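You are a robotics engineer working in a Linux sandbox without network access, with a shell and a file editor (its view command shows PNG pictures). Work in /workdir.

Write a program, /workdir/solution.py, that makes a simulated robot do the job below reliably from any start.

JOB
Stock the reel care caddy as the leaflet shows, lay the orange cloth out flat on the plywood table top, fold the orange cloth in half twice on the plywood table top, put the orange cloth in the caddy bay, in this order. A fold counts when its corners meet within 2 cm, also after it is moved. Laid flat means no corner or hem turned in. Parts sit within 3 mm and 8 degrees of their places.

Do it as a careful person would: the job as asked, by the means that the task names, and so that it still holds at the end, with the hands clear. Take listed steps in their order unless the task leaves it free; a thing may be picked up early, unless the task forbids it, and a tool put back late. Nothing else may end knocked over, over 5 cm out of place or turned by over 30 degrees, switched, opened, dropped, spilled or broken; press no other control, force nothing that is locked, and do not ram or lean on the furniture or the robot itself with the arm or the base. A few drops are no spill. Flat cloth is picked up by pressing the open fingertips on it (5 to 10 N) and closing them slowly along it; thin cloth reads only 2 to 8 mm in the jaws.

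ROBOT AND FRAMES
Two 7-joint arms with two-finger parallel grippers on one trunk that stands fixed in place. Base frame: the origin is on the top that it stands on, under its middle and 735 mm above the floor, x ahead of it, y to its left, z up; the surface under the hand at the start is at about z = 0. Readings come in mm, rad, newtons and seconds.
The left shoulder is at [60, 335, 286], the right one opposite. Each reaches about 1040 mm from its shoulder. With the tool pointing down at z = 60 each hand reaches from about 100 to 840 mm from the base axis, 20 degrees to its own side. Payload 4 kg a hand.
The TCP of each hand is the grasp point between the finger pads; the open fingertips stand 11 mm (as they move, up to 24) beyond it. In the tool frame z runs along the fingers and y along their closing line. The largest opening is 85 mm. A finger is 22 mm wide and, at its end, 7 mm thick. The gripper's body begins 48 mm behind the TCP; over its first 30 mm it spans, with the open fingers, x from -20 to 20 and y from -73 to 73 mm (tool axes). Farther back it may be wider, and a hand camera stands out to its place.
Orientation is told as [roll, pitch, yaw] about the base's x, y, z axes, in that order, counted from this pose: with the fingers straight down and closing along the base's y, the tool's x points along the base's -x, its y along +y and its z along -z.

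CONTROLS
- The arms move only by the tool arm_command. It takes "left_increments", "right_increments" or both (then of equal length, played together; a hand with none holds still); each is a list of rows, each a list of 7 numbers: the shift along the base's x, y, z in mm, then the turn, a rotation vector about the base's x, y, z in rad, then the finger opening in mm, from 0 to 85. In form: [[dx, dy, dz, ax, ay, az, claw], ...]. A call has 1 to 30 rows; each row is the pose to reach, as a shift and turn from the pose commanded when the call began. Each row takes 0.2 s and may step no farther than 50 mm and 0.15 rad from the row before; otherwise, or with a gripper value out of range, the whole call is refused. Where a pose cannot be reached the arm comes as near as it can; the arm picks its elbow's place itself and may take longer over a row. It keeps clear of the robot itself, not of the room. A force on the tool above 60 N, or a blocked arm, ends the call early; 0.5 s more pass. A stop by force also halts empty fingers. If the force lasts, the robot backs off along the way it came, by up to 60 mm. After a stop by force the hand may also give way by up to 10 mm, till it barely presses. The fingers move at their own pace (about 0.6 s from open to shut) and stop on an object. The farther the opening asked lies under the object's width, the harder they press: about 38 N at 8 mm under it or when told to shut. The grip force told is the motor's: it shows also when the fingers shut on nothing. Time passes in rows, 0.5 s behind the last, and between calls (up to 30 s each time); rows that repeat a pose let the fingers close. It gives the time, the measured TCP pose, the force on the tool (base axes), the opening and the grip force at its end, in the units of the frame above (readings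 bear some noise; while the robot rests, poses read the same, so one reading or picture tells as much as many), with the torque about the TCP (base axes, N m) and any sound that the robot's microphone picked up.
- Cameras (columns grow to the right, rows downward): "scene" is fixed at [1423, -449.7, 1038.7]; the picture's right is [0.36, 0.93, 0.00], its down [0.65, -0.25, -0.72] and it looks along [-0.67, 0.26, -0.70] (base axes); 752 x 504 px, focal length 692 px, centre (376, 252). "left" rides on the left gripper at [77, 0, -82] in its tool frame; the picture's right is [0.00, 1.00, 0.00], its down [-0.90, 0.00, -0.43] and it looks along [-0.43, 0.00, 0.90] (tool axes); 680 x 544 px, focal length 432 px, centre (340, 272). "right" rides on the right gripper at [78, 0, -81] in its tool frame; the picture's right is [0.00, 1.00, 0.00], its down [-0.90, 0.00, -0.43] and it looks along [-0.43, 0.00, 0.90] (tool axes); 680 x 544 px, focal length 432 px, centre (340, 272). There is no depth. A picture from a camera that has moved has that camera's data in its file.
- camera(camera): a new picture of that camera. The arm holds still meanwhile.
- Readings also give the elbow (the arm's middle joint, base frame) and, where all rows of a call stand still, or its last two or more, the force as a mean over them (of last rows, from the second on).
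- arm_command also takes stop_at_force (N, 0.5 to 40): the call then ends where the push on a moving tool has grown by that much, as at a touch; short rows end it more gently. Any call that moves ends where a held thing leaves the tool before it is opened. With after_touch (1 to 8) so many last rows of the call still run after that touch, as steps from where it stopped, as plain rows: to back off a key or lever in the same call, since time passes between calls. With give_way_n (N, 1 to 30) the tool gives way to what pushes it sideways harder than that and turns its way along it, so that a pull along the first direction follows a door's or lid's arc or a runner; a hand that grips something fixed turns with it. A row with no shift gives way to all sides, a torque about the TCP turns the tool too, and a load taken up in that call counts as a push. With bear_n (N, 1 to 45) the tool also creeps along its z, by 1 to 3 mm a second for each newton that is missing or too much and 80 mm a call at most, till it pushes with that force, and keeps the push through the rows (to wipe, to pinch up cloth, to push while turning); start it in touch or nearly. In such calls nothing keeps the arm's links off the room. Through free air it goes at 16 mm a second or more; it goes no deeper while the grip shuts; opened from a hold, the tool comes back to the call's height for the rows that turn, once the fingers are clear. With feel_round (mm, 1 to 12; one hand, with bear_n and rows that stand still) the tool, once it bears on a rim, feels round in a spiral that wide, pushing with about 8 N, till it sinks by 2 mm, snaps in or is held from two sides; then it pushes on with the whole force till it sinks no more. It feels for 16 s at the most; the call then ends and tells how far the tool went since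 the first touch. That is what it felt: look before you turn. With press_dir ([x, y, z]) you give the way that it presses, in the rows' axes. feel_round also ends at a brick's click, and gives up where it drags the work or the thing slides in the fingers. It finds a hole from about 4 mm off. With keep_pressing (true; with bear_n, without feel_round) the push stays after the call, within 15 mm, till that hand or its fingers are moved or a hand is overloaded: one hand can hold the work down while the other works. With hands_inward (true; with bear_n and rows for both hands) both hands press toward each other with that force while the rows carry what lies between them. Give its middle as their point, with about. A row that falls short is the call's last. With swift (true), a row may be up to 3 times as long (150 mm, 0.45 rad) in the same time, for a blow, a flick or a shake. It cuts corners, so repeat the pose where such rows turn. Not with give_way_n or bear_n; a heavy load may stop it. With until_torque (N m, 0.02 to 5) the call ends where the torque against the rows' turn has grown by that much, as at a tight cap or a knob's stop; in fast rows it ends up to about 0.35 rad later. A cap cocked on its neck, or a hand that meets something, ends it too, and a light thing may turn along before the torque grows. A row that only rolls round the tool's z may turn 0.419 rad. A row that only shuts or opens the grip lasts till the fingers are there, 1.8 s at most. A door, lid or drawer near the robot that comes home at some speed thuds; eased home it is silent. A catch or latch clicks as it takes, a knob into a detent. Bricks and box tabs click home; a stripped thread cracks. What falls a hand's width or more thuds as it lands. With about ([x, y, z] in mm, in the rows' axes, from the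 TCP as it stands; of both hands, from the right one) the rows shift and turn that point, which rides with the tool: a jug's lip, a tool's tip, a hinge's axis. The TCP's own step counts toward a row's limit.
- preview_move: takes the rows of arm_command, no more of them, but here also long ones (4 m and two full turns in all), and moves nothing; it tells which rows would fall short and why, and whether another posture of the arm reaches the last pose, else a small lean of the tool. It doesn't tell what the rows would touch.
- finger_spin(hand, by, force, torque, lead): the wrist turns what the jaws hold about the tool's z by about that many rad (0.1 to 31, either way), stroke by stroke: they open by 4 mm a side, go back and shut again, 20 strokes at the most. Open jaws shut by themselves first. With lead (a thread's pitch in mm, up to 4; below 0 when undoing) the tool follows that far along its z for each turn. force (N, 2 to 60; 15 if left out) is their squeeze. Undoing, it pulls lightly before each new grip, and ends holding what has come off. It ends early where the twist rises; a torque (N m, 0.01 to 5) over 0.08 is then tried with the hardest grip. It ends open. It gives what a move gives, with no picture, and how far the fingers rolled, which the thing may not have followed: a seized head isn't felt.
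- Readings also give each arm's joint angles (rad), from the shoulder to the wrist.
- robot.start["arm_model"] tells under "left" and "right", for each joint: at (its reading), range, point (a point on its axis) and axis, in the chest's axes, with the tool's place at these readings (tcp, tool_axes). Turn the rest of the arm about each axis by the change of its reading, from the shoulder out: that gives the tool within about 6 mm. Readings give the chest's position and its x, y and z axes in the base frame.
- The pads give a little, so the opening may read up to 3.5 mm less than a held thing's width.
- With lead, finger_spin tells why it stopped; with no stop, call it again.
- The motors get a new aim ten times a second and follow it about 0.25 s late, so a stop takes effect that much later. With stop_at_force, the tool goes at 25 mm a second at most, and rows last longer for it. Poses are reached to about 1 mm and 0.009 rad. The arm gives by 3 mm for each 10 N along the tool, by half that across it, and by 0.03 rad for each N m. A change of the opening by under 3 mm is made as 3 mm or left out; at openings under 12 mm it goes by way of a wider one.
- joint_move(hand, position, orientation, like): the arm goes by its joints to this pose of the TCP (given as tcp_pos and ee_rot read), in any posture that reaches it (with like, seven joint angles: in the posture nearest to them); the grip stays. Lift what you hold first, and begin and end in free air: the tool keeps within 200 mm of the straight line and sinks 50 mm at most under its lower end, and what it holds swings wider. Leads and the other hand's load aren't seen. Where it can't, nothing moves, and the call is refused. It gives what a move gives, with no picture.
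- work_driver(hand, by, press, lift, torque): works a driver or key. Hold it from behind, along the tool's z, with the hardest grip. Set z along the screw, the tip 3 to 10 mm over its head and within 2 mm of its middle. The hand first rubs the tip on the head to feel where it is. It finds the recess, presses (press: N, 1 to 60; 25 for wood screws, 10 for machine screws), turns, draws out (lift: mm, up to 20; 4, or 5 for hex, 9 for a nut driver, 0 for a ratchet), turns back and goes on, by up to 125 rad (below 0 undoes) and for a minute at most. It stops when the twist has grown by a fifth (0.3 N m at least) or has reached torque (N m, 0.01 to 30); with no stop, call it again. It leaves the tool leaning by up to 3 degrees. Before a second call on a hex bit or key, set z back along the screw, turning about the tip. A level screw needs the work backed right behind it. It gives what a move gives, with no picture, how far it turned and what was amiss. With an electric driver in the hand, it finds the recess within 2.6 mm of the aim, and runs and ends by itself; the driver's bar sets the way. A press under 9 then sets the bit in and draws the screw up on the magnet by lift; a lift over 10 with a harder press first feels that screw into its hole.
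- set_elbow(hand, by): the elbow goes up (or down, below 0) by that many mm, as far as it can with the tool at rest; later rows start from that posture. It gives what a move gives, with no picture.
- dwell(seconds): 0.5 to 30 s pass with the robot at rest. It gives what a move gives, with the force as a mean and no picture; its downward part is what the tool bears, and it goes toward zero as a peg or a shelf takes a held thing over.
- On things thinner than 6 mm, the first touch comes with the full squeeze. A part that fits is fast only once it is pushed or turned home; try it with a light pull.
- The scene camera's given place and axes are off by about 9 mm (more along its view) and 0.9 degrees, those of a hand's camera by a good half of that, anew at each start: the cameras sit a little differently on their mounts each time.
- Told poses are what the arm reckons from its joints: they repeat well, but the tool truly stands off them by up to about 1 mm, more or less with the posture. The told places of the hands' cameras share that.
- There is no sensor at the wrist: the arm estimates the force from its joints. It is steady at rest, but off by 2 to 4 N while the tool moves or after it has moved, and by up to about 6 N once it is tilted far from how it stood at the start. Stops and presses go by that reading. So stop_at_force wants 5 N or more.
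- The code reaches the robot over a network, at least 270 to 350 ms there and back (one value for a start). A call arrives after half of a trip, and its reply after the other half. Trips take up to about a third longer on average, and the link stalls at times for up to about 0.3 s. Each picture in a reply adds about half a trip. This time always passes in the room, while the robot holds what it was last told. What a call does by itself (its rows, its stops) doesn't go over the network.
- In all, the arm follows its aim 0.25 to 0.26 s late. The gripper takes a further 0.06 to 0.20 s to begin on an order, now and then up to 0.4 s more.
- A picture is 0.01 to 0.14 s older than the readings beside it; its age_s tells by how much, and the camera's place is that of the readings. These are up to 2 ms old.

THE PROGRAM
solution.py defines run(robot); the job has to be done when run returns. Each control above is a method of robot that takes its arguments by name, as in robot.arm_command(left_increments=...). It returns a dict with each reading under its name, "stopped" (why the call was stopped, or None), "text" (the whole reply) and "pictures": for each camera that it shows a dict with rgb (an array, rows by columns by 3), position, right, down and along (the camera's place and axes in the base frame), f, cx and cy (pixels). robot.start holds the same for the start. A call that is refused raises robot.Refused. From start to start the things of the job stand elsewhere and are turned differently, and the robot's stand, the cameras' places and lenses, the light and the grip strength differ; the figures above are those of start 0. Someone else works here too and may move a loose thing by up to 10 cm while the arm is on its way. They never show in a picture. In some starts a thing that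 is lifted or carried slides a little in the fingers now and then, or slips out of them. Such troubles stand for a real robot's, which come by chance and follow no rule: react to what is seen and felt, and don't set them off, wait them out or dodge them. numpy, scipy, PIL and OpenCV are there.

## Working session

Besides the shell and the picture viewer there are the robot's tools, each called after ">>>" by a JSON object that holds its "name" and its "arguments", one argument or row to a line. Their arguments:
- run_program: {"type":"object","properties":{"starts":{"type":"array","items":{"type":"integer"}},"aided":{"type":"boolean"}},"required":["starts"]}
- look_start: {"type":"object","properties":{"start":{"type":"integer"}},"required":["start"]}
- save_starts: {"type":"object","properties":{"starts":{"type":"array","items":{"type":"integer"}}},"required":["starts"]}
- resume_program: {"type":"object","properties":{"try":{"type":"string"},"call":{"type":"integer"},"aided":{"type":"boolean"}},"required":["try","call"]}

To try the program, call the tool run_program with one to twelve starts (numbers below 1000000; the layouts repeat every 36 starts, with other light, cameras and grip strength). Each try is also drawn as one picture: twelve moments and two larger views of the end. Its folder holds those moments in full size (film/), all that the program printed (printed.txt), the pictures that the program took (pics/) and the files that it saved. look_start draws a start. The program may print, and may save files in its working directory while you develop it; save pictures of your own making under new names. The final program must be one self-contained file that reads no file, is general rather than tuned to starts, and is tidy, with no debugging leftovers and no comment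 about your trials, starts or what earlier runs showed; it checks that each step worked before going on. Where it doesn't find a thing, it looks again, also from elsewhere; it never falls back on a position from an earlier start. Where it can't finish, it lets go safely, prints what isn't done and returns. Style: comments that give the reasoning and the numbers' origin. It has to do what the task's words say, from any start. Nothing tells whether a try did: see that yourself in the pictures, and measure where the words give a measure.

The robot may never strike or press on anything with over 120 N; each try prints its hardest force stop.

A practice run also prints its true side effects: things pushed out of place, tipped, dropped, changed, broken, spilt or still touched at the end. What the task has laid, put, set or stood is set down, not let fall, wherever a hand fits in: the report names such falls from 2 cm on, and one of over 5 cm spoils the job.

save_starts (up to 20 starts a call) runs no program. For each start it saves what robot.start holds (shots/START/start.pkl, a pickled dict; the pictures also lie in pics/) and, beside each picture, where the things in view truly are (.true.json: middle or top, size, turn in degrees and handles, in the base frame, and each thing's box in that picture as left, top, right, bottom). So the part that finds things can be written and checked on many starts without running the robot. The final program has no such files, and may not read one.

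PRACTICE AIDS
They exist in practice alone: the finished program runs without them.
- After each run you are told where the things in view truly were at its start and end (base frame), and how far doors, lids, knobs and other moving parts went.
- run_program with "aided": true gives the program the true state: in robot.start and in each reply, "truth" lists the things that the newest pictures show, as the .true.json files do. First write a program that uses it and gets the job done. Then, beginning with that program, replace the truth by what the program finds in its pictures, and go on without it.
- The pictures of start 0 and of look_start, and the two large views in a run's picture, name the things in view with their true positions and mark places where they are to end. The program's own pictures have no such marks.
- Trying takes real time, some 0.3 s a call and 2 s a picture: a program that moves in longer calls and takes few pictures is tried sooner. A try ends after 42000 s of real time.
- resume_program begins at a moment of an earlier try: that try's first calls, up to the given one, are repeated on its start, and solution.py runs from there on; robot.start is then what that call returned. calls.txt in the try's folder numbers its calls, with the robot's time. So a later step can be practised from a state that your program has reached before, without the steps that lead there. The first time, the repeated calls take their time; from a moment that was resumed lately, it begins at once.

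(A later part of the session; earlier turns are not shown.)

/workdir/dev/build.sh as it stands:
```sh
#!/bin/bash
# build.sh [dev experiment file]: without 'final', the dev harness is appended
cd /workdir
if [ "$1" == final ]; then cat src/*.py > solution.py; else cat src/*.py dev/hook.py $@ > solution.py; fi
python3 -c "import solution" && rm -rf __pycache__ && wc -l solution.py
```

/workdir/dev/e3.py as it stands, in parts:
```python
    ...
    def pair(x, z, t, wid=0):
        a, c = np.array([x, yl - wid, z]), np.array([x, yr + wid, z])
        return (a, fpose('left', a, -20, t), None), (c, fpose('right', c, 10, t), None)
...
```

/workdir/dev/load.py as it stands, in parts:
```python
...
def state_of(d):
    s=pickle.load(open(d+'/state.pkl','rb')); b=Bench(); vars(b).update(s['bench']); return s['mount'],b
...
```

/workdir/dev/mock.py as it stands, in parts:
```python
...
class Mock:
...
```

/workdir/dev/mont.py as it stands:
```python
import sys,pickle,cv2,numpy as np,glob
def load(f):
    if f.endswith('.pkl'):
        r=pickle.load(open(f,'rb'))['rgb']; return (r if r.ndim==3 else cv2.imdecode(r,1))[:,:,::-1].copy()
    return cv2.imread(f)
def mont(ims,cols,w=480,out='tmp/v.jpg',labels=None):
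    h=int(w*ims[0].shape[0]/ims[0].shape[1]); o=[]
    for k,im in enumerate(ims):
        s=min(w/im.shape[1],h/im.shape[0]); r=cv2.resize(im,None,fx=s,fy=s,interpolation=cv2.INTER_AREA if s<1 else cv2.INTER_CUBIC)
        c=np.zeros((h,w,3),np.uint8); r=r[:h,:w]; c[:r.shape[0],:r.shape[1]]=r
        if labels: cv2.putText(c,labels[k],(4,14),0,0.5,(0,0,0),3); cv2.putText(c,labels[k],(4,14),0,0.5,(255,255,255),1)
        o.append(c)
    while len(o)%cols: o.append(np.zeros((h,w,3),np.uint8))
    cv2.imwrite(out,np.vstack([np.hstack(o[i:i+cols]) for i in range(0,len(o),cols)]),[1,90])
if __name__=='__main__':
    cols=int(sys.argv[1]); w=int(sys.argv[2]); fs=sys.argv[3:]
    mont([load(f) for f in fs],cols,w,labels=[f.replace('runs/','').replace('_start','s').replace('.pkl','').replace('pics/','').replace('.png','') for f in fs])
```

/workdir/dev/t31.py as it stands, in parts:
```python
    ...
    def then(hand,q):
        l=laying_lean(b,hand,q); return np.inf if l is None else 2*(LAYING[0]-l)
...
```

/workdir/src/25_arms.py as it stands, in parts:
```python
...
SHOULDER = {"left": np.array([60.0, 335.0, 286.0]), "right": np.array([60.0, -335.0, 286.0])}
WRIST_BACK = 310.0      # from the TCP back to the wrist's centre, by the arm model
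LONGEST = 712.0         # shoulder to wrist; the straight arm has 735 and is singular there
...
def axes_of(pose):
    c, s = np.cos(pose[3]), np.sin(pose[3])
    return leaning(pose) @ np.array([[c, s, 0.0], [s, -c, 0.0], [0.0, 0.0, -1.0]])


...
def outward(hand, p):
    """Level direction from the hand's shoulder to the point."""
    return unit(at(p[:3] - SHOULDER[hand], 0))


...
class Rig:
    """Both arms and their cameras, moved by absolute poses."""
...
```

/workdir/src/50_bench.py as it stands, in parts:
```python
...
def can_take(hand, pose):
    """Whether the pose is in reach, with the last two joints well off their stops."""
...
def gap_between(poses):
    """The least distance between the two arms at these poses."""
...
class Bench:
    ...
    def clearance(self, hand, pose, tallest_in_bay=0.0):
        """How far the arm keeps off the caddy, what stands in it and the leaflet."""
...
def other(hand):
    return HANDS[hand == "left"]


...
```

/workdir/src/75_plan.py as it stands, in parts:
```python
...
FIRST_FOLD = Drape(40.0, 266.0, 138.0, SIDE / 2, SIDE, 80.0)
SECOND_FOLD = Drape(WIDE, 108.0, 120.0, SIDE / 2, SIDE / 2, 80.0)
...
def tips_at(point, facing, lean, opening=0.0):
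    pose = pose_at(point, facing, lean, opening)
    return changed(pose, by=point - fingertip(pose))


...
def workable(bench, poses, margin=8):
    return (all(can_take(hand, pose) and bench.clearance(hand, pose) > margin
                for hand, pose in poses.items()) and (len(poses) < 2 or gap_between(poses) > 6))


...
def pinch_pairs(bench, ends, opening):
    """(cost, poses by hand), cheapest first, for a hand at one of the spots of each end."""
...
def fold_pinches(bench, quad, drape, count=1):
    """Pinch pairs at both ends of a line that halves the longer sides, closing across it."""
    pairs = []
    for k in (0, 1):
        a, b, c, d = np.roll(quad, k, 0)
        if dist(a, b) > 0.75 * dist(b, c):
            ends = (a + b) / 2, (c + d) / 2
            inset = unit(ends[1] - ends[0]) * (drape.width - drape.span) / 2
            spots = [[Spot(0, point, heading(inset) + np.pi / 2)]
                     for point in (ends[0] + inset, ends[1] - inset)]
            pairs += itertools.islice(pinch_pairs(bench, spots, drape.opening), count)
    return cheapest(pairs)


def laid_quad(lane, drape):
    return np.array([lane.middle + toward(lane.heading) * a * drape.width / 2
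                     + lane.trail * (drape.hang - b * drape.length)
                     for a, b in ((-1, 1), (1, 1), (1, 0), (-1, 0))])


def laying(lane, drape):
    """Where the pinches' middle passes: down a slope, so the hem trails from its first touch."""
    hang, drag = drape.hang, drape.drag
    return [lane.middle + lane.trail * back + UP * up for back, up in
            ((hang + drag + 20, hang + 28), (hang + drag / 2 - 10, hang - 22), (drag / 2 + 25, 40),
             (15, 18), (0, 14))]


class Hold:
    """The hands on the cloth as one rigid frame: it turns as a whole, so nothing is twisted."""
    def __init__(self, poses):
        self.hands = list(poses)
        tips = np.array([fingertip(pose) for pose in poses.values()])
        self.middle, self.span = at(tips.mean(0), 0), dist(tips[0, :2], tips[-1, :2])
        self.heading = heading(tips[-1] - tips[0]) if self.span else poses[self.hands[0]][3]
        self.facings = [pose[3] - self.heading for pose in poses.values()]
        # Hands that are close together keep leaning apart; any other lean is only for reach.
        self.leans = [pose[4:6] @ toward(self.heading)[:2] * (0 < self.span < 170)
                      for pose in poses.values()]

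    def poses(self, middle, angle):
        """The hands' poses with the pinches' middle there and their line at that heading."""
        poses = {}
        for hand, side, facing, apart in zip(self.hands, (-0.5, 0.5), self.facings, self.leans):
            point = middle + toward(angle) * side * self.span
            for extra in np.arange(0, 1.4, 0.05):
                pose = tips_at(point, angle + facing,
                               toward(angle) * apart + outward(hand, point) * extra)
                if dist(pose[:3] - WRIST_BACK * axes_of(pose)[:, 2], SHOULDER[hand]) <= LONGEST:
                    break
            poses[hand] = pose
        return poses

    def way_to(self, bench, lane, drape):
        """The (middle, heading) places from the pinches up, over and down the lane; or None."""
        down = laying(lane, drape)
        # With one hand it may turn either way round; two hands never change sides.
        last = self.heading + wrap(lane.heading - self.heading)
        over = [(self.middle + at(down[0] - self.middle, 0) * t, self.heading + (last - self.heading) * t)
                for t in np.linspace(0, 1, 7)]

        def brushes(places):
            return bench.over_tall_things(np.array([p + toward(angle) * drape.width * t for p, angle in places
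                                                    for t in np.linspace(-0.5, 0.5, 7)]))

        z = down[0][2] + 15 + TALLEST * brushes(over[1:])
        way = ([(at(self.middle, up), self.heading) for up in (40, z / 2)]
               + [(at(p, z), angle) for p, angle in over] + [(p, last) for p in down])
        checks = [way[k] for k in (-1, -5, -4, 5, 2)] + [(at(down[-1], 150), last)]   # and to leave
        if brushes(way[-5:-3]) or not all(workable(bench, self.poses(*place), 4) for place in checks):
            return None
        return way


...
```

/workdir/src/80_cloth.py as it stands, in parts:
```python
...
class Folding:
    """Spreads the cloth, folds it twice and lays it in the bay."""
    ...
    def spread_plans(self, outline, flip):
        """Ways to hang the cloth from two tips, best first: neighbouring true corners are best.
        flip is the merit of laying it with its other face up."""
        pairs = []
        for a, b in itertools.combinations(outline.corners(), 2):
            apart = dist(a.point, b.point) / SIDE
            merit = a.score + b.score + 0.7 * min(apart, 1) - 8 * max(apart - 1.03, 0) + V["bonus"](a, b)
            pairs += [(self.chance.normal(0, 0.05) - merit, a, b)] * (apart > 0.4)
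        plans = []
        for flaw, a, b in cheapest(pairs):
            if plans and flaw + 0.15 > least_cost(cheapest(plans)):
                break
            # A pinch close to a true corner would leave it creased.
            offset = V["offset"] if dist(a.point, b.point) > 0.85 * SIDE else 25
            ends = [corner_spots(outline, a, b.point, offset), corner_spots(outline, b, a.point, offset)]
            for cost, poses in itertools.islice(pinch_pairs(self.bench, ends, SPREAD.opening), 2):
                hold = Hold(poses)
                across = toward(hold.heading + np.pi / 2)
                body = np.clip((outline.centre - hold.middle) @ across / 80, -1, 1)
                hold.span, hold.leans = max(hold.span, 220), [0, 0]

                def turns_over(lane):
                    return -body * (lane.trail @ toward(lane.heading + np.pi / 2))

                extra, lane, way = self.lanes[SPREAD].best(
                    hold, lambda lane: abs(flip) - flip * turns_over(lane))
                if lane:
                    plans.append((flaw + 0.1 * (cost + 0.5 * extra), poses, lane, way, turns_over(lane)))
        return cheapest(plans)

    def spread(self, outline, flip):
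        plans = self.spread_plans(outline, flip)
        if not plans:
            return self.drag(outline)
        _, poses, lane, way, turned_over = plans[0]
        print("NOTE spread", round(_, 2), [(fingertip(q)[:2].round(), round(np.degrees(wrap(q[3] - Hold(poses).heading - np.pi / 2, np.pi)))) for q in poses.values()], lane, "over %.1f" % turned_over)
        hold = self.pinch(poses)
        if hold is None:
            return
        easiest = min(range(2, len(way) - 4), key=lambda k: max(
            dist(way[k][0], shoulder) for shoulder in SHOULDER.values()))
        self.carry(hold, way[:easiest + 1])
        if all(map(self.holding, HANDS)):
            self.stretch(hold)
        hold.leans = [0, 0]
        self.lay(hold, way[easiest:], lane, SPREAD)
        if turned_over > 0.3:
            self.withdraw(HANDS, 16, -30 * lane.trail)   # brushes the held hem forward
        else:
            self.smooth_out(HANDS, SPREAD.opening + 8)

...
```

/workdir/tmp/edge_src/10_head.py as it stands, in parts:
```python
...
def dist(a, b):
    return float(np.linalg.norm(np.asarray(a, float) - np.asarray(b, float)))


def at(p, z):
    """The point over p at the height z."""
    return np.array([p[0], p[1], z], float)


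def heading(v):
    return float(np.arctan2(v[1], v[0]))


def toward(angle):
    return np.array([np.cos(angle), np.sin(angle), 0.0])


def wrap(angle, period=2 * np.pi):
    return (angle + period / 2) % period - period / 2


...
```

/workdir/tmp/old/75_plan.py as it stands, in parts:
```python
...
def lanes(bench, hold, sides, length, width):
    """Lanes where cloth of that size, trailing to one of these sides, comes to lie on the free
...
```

```bash
cd /workdir; cat dev/load.py; cat > dev/t40.py <<'E'
exec(open('/workdir/dev/mock.py').read())
import collections
for s in map(int, sys.argv[1:]):
    d = f'runs/010_start{s}'; m, b = state_of(d); robot = Mock(); RIG = rig = Rig(robot); F = Folding(rig, b); print('== start', s)
    L = F.lanes[FIRST_FOLD]
    best = sorted((c + L.then(k), k) for k, (c, lane) in enumerate(L.all[:60]))[:4]
    for c, k in best:
        lane = L.all[k][1]; q = laid_quad(lane, FIRST_FOLD); print('lane', round(c, 2), lane)
        for cost, poses in fold_pinches(b, q, SECOND_FOLD, 2):
            hold = Hold(poses); why = collections.Counter()
            for c2, l2 in F.lanes[SECOND_FOLD].all[:100]:
                down = laying(l2, SECOND_FOLD); last = hold.heading + wrap(l2.heading - hold.heading)
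                for name, place in (('end', (down[-1], last)), ('top', (down[0], last)), ('leave', (at(down[-1], 150), last)), ('lift', (at(hold.middle, down[0][2] + 15), hold.heading))):
                    P = hold.poses(*place)
                    if gap_between(P) <= 6: why[name + ' gap'] += 1
                    for h, p in P.items():
                        if not can_take(h, p): why[name + ' take'] += 1
                        if b.clearance(h, p) <= 4: why[name + ' clear'] += 1
                why['ok'] += hold.way_to(b, l2, SECOND_FOLD) is not None
            print('  ', round(cost, 2), [p.round(2).tolist() for p in poses.values()], round(gap_between(poses)), dict(why))
E
python3 dev/t40.py 0 1 31 24
```

```text
import glob,pickle,time,os,sys
for f in sorted(glob.glob('/workdir/src/[1-8]*.py')): exec(compile(open(f).read(),f,'exec'))
np.set_printoptions(precision=2,suppress=True,linewidth=190)
def pic_of(path):
    p=pickle.load(open(path,'rb'))
    if p['rgb'].ndim<3: p['rgb']=cv2.imdecode(p['rgb'],1)
    return p
def state_of(d):
    s=pickle.load(open(d+'/state.pkl','rb')); b=Bench(); vars(b).update(s['bench']); return s['mount'],b
def view_of(d,n):
    m,b=state_of(d); p=pic_of(f'{d}/c{n:03d}.pkl'); return View(p,m.get(p['cam'],np.zeros(6))),p,b
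sys.path.insert(0,'/workdir/dev')
from mont import mont
== start 0
lane 3.52 Lane(middle=array([670., -50.,   0.]), heading=np.float64(-1.5707963267948966), trail=array([ 1.,  0., -0.]))
   1.8 [[666.39, -50.0, 16.54, 0.0, 0.73, 0.0, 85.0], [786.46, -50.0, 14.33, 0.0, 0.24, 0.0, 85.0]] 16 {'end clear': 10, 'end take': 49, 'leave take': 49, 'lift gap': 100, 'ok': 0, 'top gap': 42, 'leave gap': 37, 'end gap': 20, 'top take': 46}
lane 3.56 Lane(middle=array([670., -70.,   0.]), heading=np.float64(-1.5707963267948966), trail=array([ 1.,  0., -0.]))
   1.8 [[666.39, -70.0, 16.54, 0.0, 0.73, 0.0, 85.0], [786.46, -70.0, 14.33, 0.0, 0.24, 0.0, 85.0]] 16 {'end clear': 10, 'end take': 49, 'leave take': 49, 'lift gap': 100, 'ok': 0, 'top gap': 42, 'leave gap': 37, 'end gap': 20, 'top take': 46}
lane 3.62 Lane(middle=array([650., -50.,   0.]), heading=np.float64(-1.5707963267948966), trail=array([ 1.,  0., -0.]))
   1.81 [[646.39, -50.0, 16.54, 0.0, 0.73, 0.0, 85.0], [766.46, -50.0, 14.33, 0.0, 0.24, 0.0, 85.0]] 16 {'end clear': 10, 'end take': 49, 'leave take': 49, 'ok': 7, 'top gap': 42, 'leave gap': 37, 'end gap': 20, 'top take': 46}
lane 3.62 Lane(middle=array([670., -90.,   0.]), heading=np.float64(-1.5707963267948966), trail=array([ 1.,  0., -0.]))
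   1.81 [[666.39, -90.0, 16.54, 0.0, 0.73, 0.0, 85.0], [786.46, -90.0, 14.33, 0.0, 0.24, 0.0, 85.0]] 16 {'end clear': 10, 'end take': 49, 'leave take': 49, 'lift gap': 100, 'ok': 0, 'top gap': 42, 'leave gap': 37, 'end gap': 20, 'top take': 46}
== start 1
lane 2.69 Lane(middle=array([ 490., -330.,    0.]), heading=np.float64(-1.8325957145940461), trail=array([ 0.97, -0.26,  0.  ]))
   0.78 [[492.22, -330.59, 15.88, -0.26, 0.47, -0.13, 85.0], [597.19, -358.72, 13.26, -0.26, -0.12, 0.03, 85.0]] 14 {'lift gap': 100, 'ok': 0, 'top gap': 25, 'end clear': 14, 'top clear': 3, 'leave gap': 12, 'end take': 6, 'top take': 4, 'leave take': 6}
   0.91 [[492.22, -330.59, 15.88, -0.26, 0.47, -0.13, 85.0], [598.71, -359.13, 14.33, -0.26, -0.24, 0.06, 85.0]] 27 {'lift gap': 100, 'ok': 0, 'top gap': 26, 'end clear': 14, 'top clear': 3, 'leave gap': 17, 'end gap': 5, 'end take': 6, 'top take': 4, 'leave take': 6}
lane 2.69 Lane(middle=array([ 510., -310.,    0.]), heading=np.float64(-1.8325957145940461), trail=array([ 0.97, -0.26,  0.  ]))
   0.78 [[512.22, -310.59, 15.88, -0.26, 0.47, -0.13, 85.0], [617.19, -338.72, 13.26, -0.26, -0.12, 0.03, 85.0]] 14 {'lift gap': 100, 'ok': 0, 'top gap': 25, 'end clear': 14, 'top clear': 3, 'leave gap': 12, 'end take': 6, 'top take': 4, 'leave take': 6}
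   0.91 [[512.22, -310.59, 15.88, -0.26, 0.47, -0.13, 85.0], [618.71, -339.13, 14.33, -0.26, -0.24, 0.06, 85.0]] 28 {'lift gap': 100, 'ok': 0, 'top gap': 26, 'end clear': 14, 'top clear': 3, 'leave gap': 17, 'end gap': 5, 'end take': 6, 'top take': 4, 'leave take': 6}
lane 3.54 Lane(middle=array([ 550., -310.,    0.]), heading=np.float64(-1.5707963267948966), trail=array([ 1.,  0., -0.]))
   1.64 [[546.39, -310.0, 16.54, 0.0, 0.73, 0.0, 85.0], [664.5, -310.0, 12.0, 0.0, 0.0, 0.0, 85.0]] 41 {'end clear': 47, 'lift gap': 100, 'ok': 0, 'top gap': 23, 'top clear': 20, 'leave clear': 2, 'leave gap': 10, 'end take': 6, 'top take': 4, 'leave take': 6}
   1.68 [[546.39, -310.0, 16.54, 0.0, 0.73, 0.0, 85.0], [660.97, -310.0, 13.26, 0.0, -0.12, 0.0, 85.0]] 35 {'end clear': 47, 'lift gap': 100, 'ok': 0, 'top gap': 25, 'top clear': 20, 'leave clear': 2, 'leave gap': 12, 'end take': 6, 'top take': 4, 'leave take': 6}
lane 7.48 Lane(middle=array([ 610., -310.,    0.]), heading=np.float64(-0.7853981633974483), trail=array([-0.71, -0.71,  0.  ]))
== start 31
lane 3.22 Lane(middle=array([ 490., -350.,    0.]), heading=np.float64(-1.8325957145940461), trail=array([ 0.97, -0.26,  0.  ]))
   0.78 [[492.22, -350.59, 15.88, -0.26, 0.47, -0.13, 85.0], [597.19, -378.72, 13.26, -0.26, -0.12, 0.03, 85.0]] 14 {'end clear': 23, 'top gap': 23, 'lift gap': 100, 'ok': 0, 'leave gap': 13, 'top clear': 4, 'end take': 3, 'leave take': 3}
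   0.91 [[492.22, -350.59, 15.88, -0.26, 0.47, -0.13, 85.0], [598.71, -379.13, 14.33, -0.26, -0.24, 0.06, 85.0]] 22 {'end clear': 23, 'top gap': 26, 'lift gap': 100, 'ok': 0, 'leave gap': 20, 'top clear': 4, 'end take': 3, 'leave take': 3, 'end gap': 5}
lane 3.57 Lane(middle=array([ 490., -330.,    0.]), heading=np.float64(-1.8325957145940461), trail=array([ 0.97, -0.26,  0.  ]))
   0.78 [[492.22, -330.59, 15.88, -0.26, 0.47, -0.13, 85.0], [597.19, -358.72, 13.26, -0.26, -0.12, 0.03, 85.0]] 14 {'end clear': 23, 'top gap': 23, 'lift gap': 100, 'ok': 0, 'leave gap': 13, 'top clear': 4, 'end take': 3, 'leave take': 3}
   0.91 [[492.22, -330.59, 15.88, -0.26, 0.47, -0.13, 85.0], [598.71, -359.13, 14.33, -0.26, -0.24, 0.06, 85.0]] 27 {'end clear': 23, 'top gap': 26, 'lift gap': 100, 'ok': 0, 'leave gap': 20, 'top clear': 4, 'end take': 3, 'leave take': 3, 'end gap': 5}
lane 3.59 Lane(middle=array([ 470., -350.,    0.]), heading=np.float64(-2.0943951023931953), trail=array([ 0.87, -0.5 ,  0.  ]))
   0.77 [[471.99, -351.15, 15.88, -0.52, 0.42, -0.24, 85.0], [566.11, -405.49, 13.26, -0.52, -0.11, 0.06, 85.0]] 14 {'end clear': 23, 'top gap': 23, 'ok': 54, 'leave gap': 13, 'top clear': 4, 'end take': 3, 'leave take': 3}
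   0.82 [[474.65, -352.68, 15.21, -0.52, 0.32, -0.18, 85.0], [570.14, -407.82, 15.21, -0.52, -0.32, 0.18, 85.0]] 25 {'top gap': 27, 'lift gap': 100, 'ok': 0, 'end gap': 10, 'leave gap': 24, 'top take': 3, 'end clear': 1, 'top clear': 2, 'end take': 3, 'leave take': 6}
lane 3.62 Lane(middle=array([ 510., -350.,    0.]), heading=np.float64(-1.8325957145940461), trail=array([ 0.97, -0.26,  0.  ]))
   1.14 [[509.31, -349.82, 16.32, -0.26, 0.59, -0.16, 85.0], [620.6, -379.63, 12.0, -0.26, 0.0, 0.0, 85.0]] 24 {'end clear': 59, 'top gap': 19, 'lift gap': 100, 'ok': 0, 'top clear': 13, 'leave gap': 10, 'end take': 3, 'leave take': 3}
   1.18 [[509.31, -349.82, 16.32, -0.26, 0.59, -0.16, 85.0], [617.19, -378.72, 13.26, -0.26, -0.12, 0.03, 85.0]] 32 {'end clear': 59, 'top gap': 25, 'lift gap': 100, 'ok': 0, 'top clear': 13, 'leave gap': 13, 'end take': 3, 'leave take': 3}
== start 24
lane 2.34 Lane(middle=array([610., -90.,   0.]), heading=np.float64(-1.5707963267948966), trail=array([ 1.,  0., -0.]))
   1.14 [[609.29, -90.0, 16.32, 0.0, 0.61, 0.0, 85.0], [724.5, -90.0, 12.0, 0.0, 0.0, 0.0, 85.0]] 24 {'end take': 55, 'leave take': 55, 'lift gap': 100, 'ok': 0, 'end gap': 19, 'top gap': 43, 'top take': 48, 'leave gap': 28, 'end clear': 1}
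   1.18 [[609.29, -90.0, 16.32, 0.0, 0.61, 0.0, 85.0], [728.03, -90.0, 13.26, 0.0, 0.12, 0.0, 85.0]] 16 {'end take': 55, 'leave take': 55, 'lift gap': 100, 'ok': 0, 'end gap': 20, 'top gap': 45, 'top take': 48, 'leave gap': 37, 'end clear': 1}
lane 2.35 Lane(middle=array([610., -50.,   0.]), heading=np.float64(-1.5707963267948966), trail=array([ 1.,  0., -0.]))
   1.18 [[609.29, -50.0, 16.32, 0.0, 0.61, 0.0, 85.0], [728.03, -50.0, 13.26, 0.0, 0.12, 0.0, 85.0]] 16 {'end take': 55, 'leave take': 55, 'lift gap': 100, 'ok': 0, 'end gap': 20, 'top gap': 45, 'top take': 48, 'leave gap': 37, 'end clear': 1}
   1.67 [[606.39, -50.0, 16.54, 0.0, 0.73, 0.0, 85.0], [728.03, -50.0, 13.26, 0.0, 0.12, 0.0, 85.0]] 33 {'end clear': 6, 'end take': 55, 'leave take': 55, 'ok': 40, 'end gap': 17, 'top gap': 40, 'top take': 48, 'leave gap': 20}
lane 2.36 Lane(middle=array([610., -70.,   0.]), heading=np.float64(-1.5707963267948966), trail=array([ 1.,  0., -0.]))
   1.18 [[609.29, -70.0, 16.32, 0.0, 0.61, 0.0, 85.0], [728.03, -70.0, 13.26, 0.0, 0.12, 0.0, 85.0]] 16 {'end take': 55, 'leave take': 55, 'lift gap': 100, 'ok': 0, 'end gap': 20, 'top gap': 45, 'top take': 48, 'leave gap': 37, 'end clear': 1}
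   1.67 [[606.39, -70.0, 16.54, 0.0, 0.73, 0.0, 85.0], [728.03, -70.0, 13.26, 0.0, 0.12, 0.0, 85.0]] 33 {'end clear': 6, 'end take': 55, 'leave take': 55, 'ok': 40, 'end gap': 17, 'top gap': 40, 'top take': 48, 'leave gap': 20}
lane 2.37 Lane(middle=array([ 610., -110.,    0.]), heading=np.float64(-1.5707963267948966), trail=array([ 1.,  0., -0.]))
   1.14 [[609.29, -110.0, 16.32, 0.0, 0.61, 0.0, 85.0], [724.5, -110.0, 12.0, 0.0, 0.0, 0.0, 85.0]] 24 {'end take': 55, 'leave take': 55, 'lift gap': 100, 'ok': 0, 'end gap': 19, 'top gap': 43, 'top take': 48, 'leave gap': 28, 'end clear': 1}
   1.18 [[609.29, -110.0, 16.32, 0.0, 0.61, 0.0, 85.0], [728.03, -110.0, 13.26, 0.0, 0.12, 0.0, 85.0]] 16 {'end take': 55, 'leave take': 55, 'lift gap': 100, 'ok': 0, 'end gap': 20, 'top gap': 45, 'top take': 48, 'leave gap': 37, 'end clear': 1}
```

```bash
cd /workdir; python3 - <<'E'
import re
p='src/75_plan.py'; s=open(p).read()
old=s[s.index("        self.facings = [pose[3]"):s.index("    def way_to")]
new='''        self.facings = [pose[3] - self.heading for pose in poses.values()]

    def poses(self, middle, angle):
        """The hands' poses with the pinches' middle there and their line at that heading. They
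        lean no more than they must, for reach and to keep clear of each other."""
        for apart in np.arange(0, 0.9, 0.08):
            poses = {}
            for hand, side, facing in zip(self.hands, (-1, 1), self.facings):
                point = middle + toward(angle) * side * self.span / 2
                for extra in np.arange(0, 1.6, 0.05):
                    pose = tips_at(point, angle + facing,
                                   outward(hand, point) * extra - toward(angle) * side * apart)
                    if dist(pose[:3] - WRIST_BACK * axes_of(pose)[:, 2], SHOULDER[hand]) <= LONGEST:
                        break
                poses[hand] = pose
            if len(poses) < 2 or gap_between(poses) > 12:
                break
        return poses

'''
s=s.replace(old,new); open(p,'w').write(s)
p='src/80_cloth.py'; s=open(p).read()
s=s.replace("hold.span, hold.leans = max(hold.span, 220), [0, 0]","hold.span = max(hold.span, 220)").replace("        hold.leans = [0, 0]\n","")
open(p,'w').write(s)
E
time python3 dev/t40.py 0 1 31 24 | cut -c1-260
```

```text
== start 0
lane 3.52 Lane(middle=array([670., -50.,   0.]), heading=np.float64(-1.5707963267948966), trail=array([ 1.,  0., -0.]))
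   1.8 [[666.39, -50.0, 16.54, 0.0, 0.73, 0.0, 85.0], [786.46, -50.0, 14.33, 0.0, 0.24, 0.0, 85.0]] 16 {'end take': 49, 'leave take': 49, 'ok': 59, 'end clear': 11, 'top take': 46, 'top gap': 7, 'top clear': 3}
lane 3.56 Lane(middle=array([670., -70.,   0.]), heading=np.float64(-1.5707963267948966), trail=array([ 1.,  0., -0.]))
   1.8 [[666.39, -70.0, 16.54, 0.0, 0.73, 0.0, 85.0], [786.46, -70.0, 14.33, 0.0, 0.24, 0.0, 85.0]] 16 {'end take': 49, 'leave take': 49, 'ok': 59, 'end clear': 11, 'top take': 46, 'top gap': 7, 'top clear': 3}
lane 3.62 Lane(middle=array([650., -50.,   0.]), heading=np.float64(-1.5707963267948966), trail=array([ 1.,  0., -0.]))
   1.81 [[646.39, -50.0, 16.54, 0.0, 0.73, 0.0, 85.0], [766.46, -50.0, 14.33, 0.0, 0.24, 0.0, 85.0]] 16 {'end take': 49, 'leave take': 49, 'ok': 59, 'end clear': 11, 'top take': 46, 'top gap': 7, 'top clear': 3}
lane 3.62 Lane(middle=array([670., -90.,   0.]), heading=np.float64(-1.5707963267948966), trail=array([ 1.,  0., -0.]))
   1.81 [[666.39, -90.0, 16.54, 0.0, 0.73, 0.0, 85.0], [786.46, -90.0, 14.33, 0.0, 0.24, 0.0, 85.0]] 16 {'end take': 49, 'leave take': 49, 'ok': 59, 'end clear': 11, 'top take': 46, 'top gap': 7, 'top clear': 3}
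== start 1
lane 2.69 Lane(middle=array([ 490., -330.,    0.]), heading=np.float64(-1.8325957145940461), trail=array([ 0.97, -0.26,  0.  ]))
   0.78 [[492.22, -330.59, 15.88, -0.26, 0.47, -0.13, 85.0], [597.19, -358.72, 13.26, -0.26, -0.12, 0.03, 85.0]] 14 {'lift gap': 100, 'lift take': 100, 'ok': 0, 'leave take': 21, 'top clear': 2, 'end clear': 5, 'leave gap': 13, 'end take': 7, 'top take': 4, 'e
   0.91 [[492.22, -330.59, 15.88, -0.26, 0.47, -0.13, 85.0], [598.71, -359.13, 14.33, -0.26, -0.24, 0.06, 85.0]] 27 {'lift gap': 100, 'lift take': 100, 'ok': 0, 'leave take': 21, 'top clear': 2, 'end clear': 5, 'leave gap': 13, 'end take': 7, 'top take': 4, 'e
lane 2.69 Lane(middle=array([ 510., -310.,    0.]), heading=np.float64(-1.8325957145940461), trail=array([ 0.97, -0.26,  0.  ]))
   0.78 [[512.22, -310.59, 15.88, -0.26, 0.47, -0.13, 85.0], [617.19, -338.72, 13.26, -0.26, -0.12, 0.03, 85.0]] 14 {'lift gap': 100, 'lift take': 100, 'ok': 0, 'leave take': 21, 'top clear': 2, 'end clear': 5, 'leave gap': 13, 'end take': 7, 'top take': 4, 'e
   0.91 [[512.22, -310.59, 15.88, -0.26, 0.47, -0.13, 85.0], [618.71, -339.13, 14.33, -0.26, -0.24, 0.06, 85.0]] 28 {'lift gap': 100, 'lift take': 100, 'ok': 0, 'leave take': 21, 'top clear': 2, 'end clear': 5, 'leave gap': 13, 'end take': 7, 'top take': 4, 'e
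lane 3.54 Lane(middle=array([ 550., -310.,    0.]), heading=np.float64(-1.5707963267948966), trail=array([ 1.,  0., -0.]))
   1.64 [[546.39, -310.0, 16.54, 0.0, 0.73, 0.0, 85.0], [664.5, -310.0, 12.0, 0.0, 0.0, 0.0, 85.0]] 41 {'lift gap': 100, 'ok': 0, 'leave take': 21, 'top clear': 2, 'end clear': 5, 'leave gap': 13, 'end take': 7, 'top take': 4, 'end gap': 3}
   1.68 [[546.39, -310.0, 16.54, 0.0, 0.73, 0.0, 85.0], [660.97, -310.0, 13.26, 0.0, -0.12, 0.0, 85.0]] 35 {'lift gap': 100, 'ok': 0, 'leave take': 21, 'top clear': 2, 'end clear': 5, 'leave gap': 13, 'end take': 7, 'top take': 4, 'end gap': 3}
lane 7.48 Lane(middle=array([ 610., -310.,    0.]), heading=np.float64(-0.7853981633974483), trail=array([-0.71, -0.71,  0.  ]))
== start 31
lane 3.22 Lane(middle=array([ 490., -350.,    0.]), heading=np.float64(-1.8325957145940461), trail=array([ 0.97, -0.26,  0.  ]))
   0.78 [[492.22, -350.59, 15.88, -0.26, 0.47, -0.13, 85.0], [597.19, -378.72, 13.26, -0.26, -0.12, 0.03, 85.0]] 14 {'leave take': 13, 'lift gap': 100, 'lift take': 100, 'ok': 0, 'end clear': 12, 'top clear': 2, 'leave gap': 8, 'end take': 3, 'end gap': 2}
   0.91 [[492.22, -350.59, 15.88, -0.26, 0.47, -0.13, 85.0], [598.71, -379.13, 14.33, -0.26, -0.24, 0.06, 85.0]] 22 {'leave take': 13, 'lift gap': 100, 'lift take': 100, 'ok': 0, 'end clear': 12, 'top clear': 2, 'leave gap': 8, 'end take': 3, 'end gap': 2}
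lane 3.57 Lane(middle=array([ 490., -330.,    0.]), heading=np.float64(-1.8325957145940461), trail=array([ 0.97, -0.26,  0.  ]))
   0.78 [[492.22, -330.59, 15.88, -0.26, 0.47, -0.13, 85.0], [597.19, -358.72, 13.26, -0.26, -0.12, 0.03, 85.0]] 14 {'leave take': 13, 'lift gap': 100, 'lift take': 100, 'ok': 0, 'end clear': 12, 'top clear': 2, 'leave gap': 8, 'end take': 3, 'end gap': 2}
   0.91 [[492.22, -330.59, 15.88, -0.26, 0.47, -0.13, 85.0], [598.71, -359.13, 14.33, -0.26, -0.24, 0.06, 85.0]] 27 {'leave take': 13, 'lift gap': 100, 'lift take': 100, 'ok': 0, 'end clear': 12, 'top clear': 2, 'leave gap': 8, 'end take': 3, 'end gap': 2}
lane 3.59 Lane(middle=array([ 470., -350.,    0.]), heading=np.float64(-2.0943951023931953), trail=array([ 0.87, -0.5 ,  0.  ]))
   0.77 [[471.99, -351.15, 15.88, -0.52, 0.42, -0.24, 85.0], [566.11, -405.49, 13.26, -0.52, -0.11, 0.06, 85.0]] 14 {'leave take': 13, 'ok': 71, 'end clear': 12, 'top clear': 2, 'leave gap': 8, 'end take': 3, 'end gap': 2}
   0.82 [[474.65, -352.68, 15.21, -0.52, 0.32, -0.18, 85.0], [570.14, -407.82, 15.21, -0.52, -0.32, 0.18, 85.0]] 25 {'leave take': 13, 'ok': 71, 'end clear': 12, 'top clear': 2, 'leave gap': 8, 'end take': 3, 'end gap': 2}
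lane 3.62 Lane(middle=array([ 510., -350.,    0.]), heading=np.float64(-1.8325957145940461), trail=array([ 0.97, -0.26,  0.  ]))
   1.14 [[509.31, -349.82, 16.32, -0.26, 0.59, -0.16, 85.0], [620.6, -379.63, 12.0, -0.26, 0.0, 0.0, 85.0]] 24 {'leave take': 13, 'lift gap': 100, 'lift take': 100, 'ok': 0, 'end clear': 12, 'top clear': 2, 'leave gap': 8, 'end take': 3, 'end gap': 2}
   1.18 [[509.31, -349.82, 16.32, -0.26, 0.59, -0.16, 85.0], [617.19, -378.72, 13.26, -0.26, -0.12, 0.03, 85.0]] 32 {'leave take': 13, 'lift gap': 100, 'lift take': 100, 'ok': 0, 'end clear': 12, 'top clear': 2, 'leave gap': 8, 'end take': 3, 'end gap': 2}
== start 24
lane 2.34 Lane(middle=array([610., -90.,   0.]), heading=np.float64(-1.5707963267948966), trail=array([ 1.,  0., -0.]))
   1.14 [[609.29, -90.0, 16.32, 0.0, 0.61, 0.0, 85.0], [724.5, -90.0, 12.0, 0.0, 0.0, 0.0, 85.0]] 24 {'end take': 54, 'leave take': 54, 'ok': 55, 'end clear': 4, 'top take': 48, 'top gap': 8}
   1.18 [[609.29, -90.0, 16.32, 0.0, 0.61, 0.0, 85.0], [728.03, -90.0, 13.26, 0.0, 0.12, 0.0, 85.0]] 16 {'end take': 54, 'leave take': 54, 'ok': 55, 'end clear': 4, 'top take': 48, 'top gap': 8}
lane 2.35 Lane(middle=array([610., -50.,   0.]), heading=np.float64(-1.5707963267948966), trail=array([ 1.,  0., -0.]))
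   1.18 [[609.29, -50.0, 16.32, 0.0, 0.61, 0.0, 85.0], [728.03, -50.0, 13.26, 0.0, 0.12, 0.0, 85.0]] 16 {'end take': 54, 'leave take': 54, 'ok': 55, 'end clear': 4, 'top take': 48, 'top gap': 8}
   1.67 [[606.39, -50.0, 16.54, 0.0, 0.73, 0.0, 85.0], [728.03, -50.0, 13.26, 0.0, 0.12, 0.0, 85.0]] 33 {'end take': 54, 'leave take': 54, 'ok': 55, 'end clear': 4, 'top take': 48, 'top gap': 8}
lane 2.36 Lane(middle=array([610., -70.,   0.]), heading=np.float64(-1.5707963267948966), trail=array([ 1.,  0., -0.]))
   1.18 [[609.29, -70.0, 16.32, 0.0, 0.61, 0.0, 85.0], [728.03, -70.0, 13.26, 0.0, 0.12, 0.0, 85.0]] 16 {'end take': 54, 'leave take': 54, 'ok': 55, 'end clear': 4, 'top take': 48, 'top gap': 8}
   1.67 [[606.39, -70.0, 16.54, 0.0, 0.73, 0.0, 85.0], [728.03, -70.0, 13.26, 0.0, 0.12, 0.0, 85.0]] 33 {'end take': 54, 'leave take': 54, 'ok': 55, 'end clear': 4, 'top take': 48, 'top gap': 8}
lane 2.37 Lane(middle=array([ 610., -110.,    0.]), heading=np.float64(-1.5707963267948966), trail=array([ 1.,  0., -0.]))
   1.14 [[609.29, -110.0, 16.32, 0.0, 0.61, 0.0, 85.0], [724.5, -110.0, 12.0, 0.0, 0.0, 0.0, 85.0]] 24 {'end take': 54, 'leave take': 54, 'ok': 55, 'end clear': 4, 'top take': 48, 'top gap': 8}
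   1.18 [[609.29, -110.0, 16.32, 0.0, 0.61, 0.0, 85.0], [728.03, -110.0, 13.26, 0.0, 0.12, 0.0, 85.0]] 16 {'end take': 54, 'leave take': 54, 'ok': 55, 'end clear': 4, 'top take': 48, 'top gap': 8}
real	1m27.377s
user	1m26.079s
sys	0m0.071s
```

```bash
cd /workdir; python3 - <<'E'
p='src/75_plan.py'; s=open(p).read()
s=s.replace('''            pairs += itertools.islice(pinch_pairs(bench, spots, drape.opening), count)
''','''            pairs += itertools.islice((pair for pair in itertools.islice(pinch_pairs(
                bench, spots, drape.opening), 6) if Hold(pair[1]).lifts(bench, drape)), count)
''')
s=s.replace('''    def way_to(self, bench, lane, drape):''','''    def lifts(self, bench, drape):
        return workable(bench, self.poses(at(self.middle, drape.hang + 43), self.heading), 4)

    def way_to(self, bench, lane, drape):''')
open(p,'w').write(s)
E
time python3 dev/t39.py 0 24 1 31 | grep -v '^EV' | cut -c1-250
```

```text
== start 0
   >> setup clock 0 calls 0 cpu 0.7
NOTE spread -2.61 [(array([858., 169.]), 8), (array([859.,  22.]), 30)] Lane(middle=array([630., -30.,   0.]), heading=np.float64(-1.5707963267948966), trail=array([ 1.,  0., -0.])) over -0.7
NOTE stretch 186 3.0
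   >> spread clock 39 calls 12 cpu 1.0
NOTE fold 5.45 [[770.0, 110.21, 25.27, -1.57, -0.0, -0.61, 40.0], [770.0, -167.2, 25.52, 1.57, 0.0, 0.49, 40.0]] Lane(middle=array([670., -50.,   0.]), heading=np.float64(-1.5707963267948966), trail=array([ 1.,  0., -0.]))
True
   >> fold1 clock 66 calls 20 cpu 1.2
NOTE fold 3.95 [[665.89, -50.0, 16.54, -0.0, 0.73, -0.0, 85.0], [786.96, -50.0, 14.33, -0.0, 0.24, -0.0, 85.0]] Lane(middle=array([710., -90.,   0.]), heading=np.float64(0.0), trail=array([0., 1., 0.]))
True
   >> fold2 clock 101 calls 30 cpu 0.3
NOTE no jog notchH
False
   >> notchH clock 101 calls 30 cpu 0.1
NOTE jog notchH left [626.72  35.78  17.79  -0.79  -0.04   0.04  64.  ] [648.64  13.86  24.19  -0.79  -0.04   0.04  22.  ] [721.98 -77.06  31.29  -0.82   0.     0.75   0.  ]
NOTE jog width 22.0
True
   >> notchH clock 114 calls 35 cpu 0.3
NOTE jog notch right [789.07  31.57  20.42   0.79   0.35   0.35  64.  ] [767.15   9.65  26.04   0.79   0.35   0.35  22.  ] None
NOTE jog width 22.0
True
   >> notch clock 129 calls 40 cpu 0.1
NOTE jog gatherH left [626.72  35.78  17.79  -0.79  -0.04   0.04  64.  ] [652.18  10.32  24.52  -0.79  -0.04   0.04   0.  ] [721.98 -77.06  31.29  -0.82   0.     0.75   0.  ]
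NOTE jog width 3
True
   >> gatherH clock 144 calls 45 cpu 0.2
NOTE transfer T1 2.1 [[710.0, -105.5, 16.68, -0.0, 0.0, 0.0, 70.0]] Lane(middle=array([710., -90.,   0.]), heading=np.float64(0.0), trail=array([0., 1., 0.]))
NOTE grip [3]
True
   >> T1 clock 164 calls 50 cpu 0.1
NOTE transfer T2 3.3 [[648.79, -105.5, 20.15, -0.0, 0.61, -0.0, 70.0], [767.53, -105.5, 17.9, -0.0, 0.12, -0.0, 70.0]] Lane(middle=array([710., -90.,   0.]), heading=np.float64(0.0), trail=array([0., 1., 0.]))
NOTE grip [3, 3]
True
   >> T2 clock 192 calls 57 cpu 0.3
== start 24
   >> setup clock 0 calls 0 cpu 0.6
NOTE spread -1.24 [(array([783., 112.]), -32), (array([807.,  21.]), 43)] Lane(middle=array([590., -30.,   0.]), heading=np.float64(-1.5707963267948966), trail=array([ 1.,  0., -0.])) over -0.7
NOTE stretch 184 2.9
   >> spread clock 40 calls 12 cpu 0.4
NOTE fold 2.44 [[730.0, 103.0, 22.92, -1.57, 0.0, 0.0, 40.0], [730.0, -163.0, 22.92, 1.57, 0.0, 0.0, 40.0]] Lane(middle=array([610., -90.,   0.]), heading=np.float64(-1.5707963267948966), trail=array([ 1.,  0., -0.]))
True
   >> fold1 clock 63 calls 20 cpu 2.1
NOTE fold 2.46 [[608.79, -90.0, 16.32, -0.0, 0.61, -0.0, 85.0], [725.0, -90.0, 12.0, -0.0, 0.0, 0.0, 85.0]] Lane(middle=array([670., -70.,   0.]), heading=np.float64(0.0), trail=array([0., 1., 0.]))
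True
   >> fold2 clock 97 calls 30 cpu 0.3
NOTE jog notchH right [751.74  54.24  19.99   0.79   0.25   0.25  64.  ] [729.82  32.32  26.     0.79   0.25   0.25  22.  ] [641.11 -49.28  31.45  -0.57   0.75   0.     0.  ]
NOTE jog width 22.0
True
   >> notchH clock 110 calls 35 cpu 0.2
NOTE jog notchH left [586.72  55.78  17.79  -0.79  -0.04   0.04  64.  ] [608.64  33.86  24.19  -0.79  -0.04   0.04  22.  ] [681.7  -57.26  31.2   -0.77   0.     0.75   0.  ]
NOTE jog width 22.0
True
   >> notchH clock 134 calls 42 cpu 0.4
NOTE jog notch right [751.74  54.24  19.99   0.79   0.25   0.25  64.  ] [729.82  32.32  26.     0.79   0.25   0.25  22.  ] None
NOTE jog width 22.0
True
   >> notch clock 148 calls 47 cpu 0.1
NOTE jog gatherH left [586.72  55.78  17.79  -0.79  -0.04   0.04  64.  ] [612.18  30.32  24.52  -0.79  -0.04   0.04   0.  ] [681.7  -57.26  31.2   -0.77   0.     0.75   0.  ]
NOTE jog width 3
True
   >> gatherH clock 163 calls 52 cpu 0.4
NOTE transfer T1 1.3 [[670.0, -85.5, 16.68, -0.0, 0.0, 0.0, 70.0]] Lane(middle=array([670., -70.,   0.]), heading=np.float64(0.0), trail=array([0., 1., 0.]))
NOTE grip [3]
True
   >> T1 clock 183 calls 57 cpu 0.1
NOTE transfer T2 2.5 [[608.79, -85.5, 20.15, -0.0, 0.61, -0.0, 70.0], [724.0, -85.5, 16.68, -0.0, 0.0, 0.0, 70.0]] Lane(middle=array([670., -70.,   0.]), heading=np.float64(0.0), trail=array([0., 1., 0.]))
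NOTE grip [3, 3]
True
   >> T2 clock 202 calls 62 cpu 0.3
== start 1
   >> setup clock 0 calls 0 cpu 0.6
NOTE spread -3.24 [(array([ 689., -304.]), -7), (array([ 579., -408.]), 26)] Lane(middle=array([ 370., -510.,    0.]), heading=np.float64(-1.0471975511965976), trail=array([ 0.87,  0.5 , -0.  ])) over -0.7
NOTE stretch 395 2.1
   >> spread clock 48 calls 16 cpu 0.3
NOTE fold 3.29 [[425.71, -326.25, 24.93, -1.05, 0.12, -0.21, 40.0], [557.76, -555.44, 22.92, -1.05, 0.0, 0.0, 40.0]] Lane(middle=array([ 490., -290.,    0.]), heading=np.float64(-2.0943951023931953), trail=array([ 0.87, -0.5 ,  0.  ]))
True
   >> fold1 clock 75 calls 24 cpu 3.6
NOTE fold 2.1 [[491.6, -290.91, 15.88, -0.52, 0.42, -0.24, 85.0], [586.5, -345.72, 13.26, -0.52, -0.11, 0.06, 85.0]] Lane(middle=array([ 590., -230.,    0.]), heading=np.float64(-0.7853981633974483), trail=array([-0.71, -0.71,  0.  ]))
True
   >> fold2 clock 106 calls 33 cpu 0.2
NOTE jog notchH right [ 559.95 -377.51   17.79    4.71   -0.     -0.05   64.  ] [ 559.95 -346.51   24.19    4.71   -0.     -0.05   22.  ] [ 556.54 -231.5    30.58    0.35   -0.     -0.2     0.  ]
NOTE jog width 22.0
True
   >> notchH clock 120 calls 38 cpu 0.4
NOTE no jog notchH
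False
   >> notchH clock 120 calls 38 cpu 0.2
NOTE jog notch right [ 559.95 -377.51   17.79    4.71   -0.     -0.05   64.  ] [ 559.95 -346.51   24.19    4.71   -0.     -0.05   22.  ] None
NOTE jog width 22.0
True
   >> notch clock 134 calls 43 cpu 0.1
NOTE no jog gatherH
False
   >> gatherH clock 134 calls 43 cpu 0.2
NOTE transfer T1 1.3 [[600.81, -219.19, 16.68, -0.79, 0.0, 0.0, 70.0]] Lane(middle=array([ 590., -230.,    0.]), heading=np.float64(-0.7853981633974483), trail=array([-0.71, -0.71,  0.  ]))
NOTE grip [3]
True
   >> T1 clock 153 calls 48 cpu 0.1
NOTE transfer T2 2.1 [[561.82, -180.21, 19.58, -0.79, 0.26, -0.26, 70.0], [639.79, -258.18, 19.58, -0.79, -0.26, 0.26, 70.0]] Lane(middle=array([ 590., -230.,    0.]), heading=np.float64(-0.7853981633974483), trail=array([-0.71, -0.71,  0.  ]))
NOTE grip [3, 3]
True
   >> T2 clock 173 calls 53 cpu 0.2
== start 31
   >> setup clock 0 calls 0 cpu 0.6
NOTE spread -2.93 [(array([ 636., -381.]), -41), (array([ 639., -534.]), -17)] Lane(middle=array([ 450., -530.,    0.]), heading=np.float64(-0.7853981633974483), trail=array([ 0.71,  0.71, -0.  ])) over -0.1
NOTE stretch 395 2.1
   >> spread clock 48 calls 17 cpu 0.3
NOTE fold 4.11 [[456.43, -338.44, 24.93, -0.79, 0.17, -0.17, 40.0], [642.94, -524.95, 22.92, -0.79, 0.0, 0.0, 40.0]] Lane(middle=array([ 470., -350.,    0.]), heading=np.float64(-2.0943951023931953), trail=array([ 0.87, -0.5 ,  0.  ]))
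True
   >> fold1 clock 74 calls 25 cpu 2.8
NOTE fold 2.85 [[471.6, -350.91, 15.88, -0.52, 0.42, -0.24, 85.0], [566.5, -405.72, 13.26, -0.52, -0.11, 0.06, 85.0]] Lane(middle=array([ 590., -270.,    0.]), heading=np.float64(-0.5235987755982988), trail=array([-0.5 , -0.87,  0.  ]))
True
   >> fold2 clock 103 calls 34 cpu 0.6
NOTE jog notchH right [ 598.65 -420.03   17.79    4.97    0.01   -0.05   64.  ] [ 590.73 -390.05   24.19    4.97    0.01   -0.05   22.  ] [ 567.32 -278.65   32.15   -0.89   -0.     -0.4     0.  ]
NOTE jog width 22.0
True
   >> notchH clock 119 calls 40 cpu 0.4
NOTE no jog notchH
False
   >> notchH clock 119 calls 40 cpu 0.2
NOTE jog notch right [ 598.65 -420.03   17.79    4.97    0.01   -0.05   64.  ] [ 590.73 -390.05   24.19    4.97    0.01   -0.05   22.  ] None
NOTE jog width 22.0
True
   >> notch clock 134 calls 45 cpu 0.1
NOTE no jog gatherH
False
   >> gatherH clock 134 calls 45 cpu 0.2
NOTE transfer T1 2.1 [[597.69, -257.09, 16.68, -0.53, 0.0, 0.0, 70.0]] Lane(middle=array([ 590., -270.,    0.]), heading=np.float64(-0.5235987755982988), trail=array([-0.5 , -0.87,  0.  ]))
NOTE grip [3]
True
   >> T1 clock 153 calls 50 cpu 0.2
NOTE transfer T2 3.0 [[550.05, -229.35, 19.58, -0.53, 0.32, -0.18, 70.0], [645.34, -284.83, 19.58, -0.53, -0.32, 0.18, 70.0]] Lane(middle=array([ 590., -290.,    0.]), heading=np.float64(-0.7853981633974483), trail=array([-0.71, -0.71,  0.  ]))
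NOTE grip [3, 3]
True
   >> T2 clock 173 calls 55 cpu 0.4
real	0m21.459s
user	0m21.135s
sys	0m0.313s
```

```bash
cd /workdir; dev/build.sh dev/x7.py
```

```text
2143 solution.py
```

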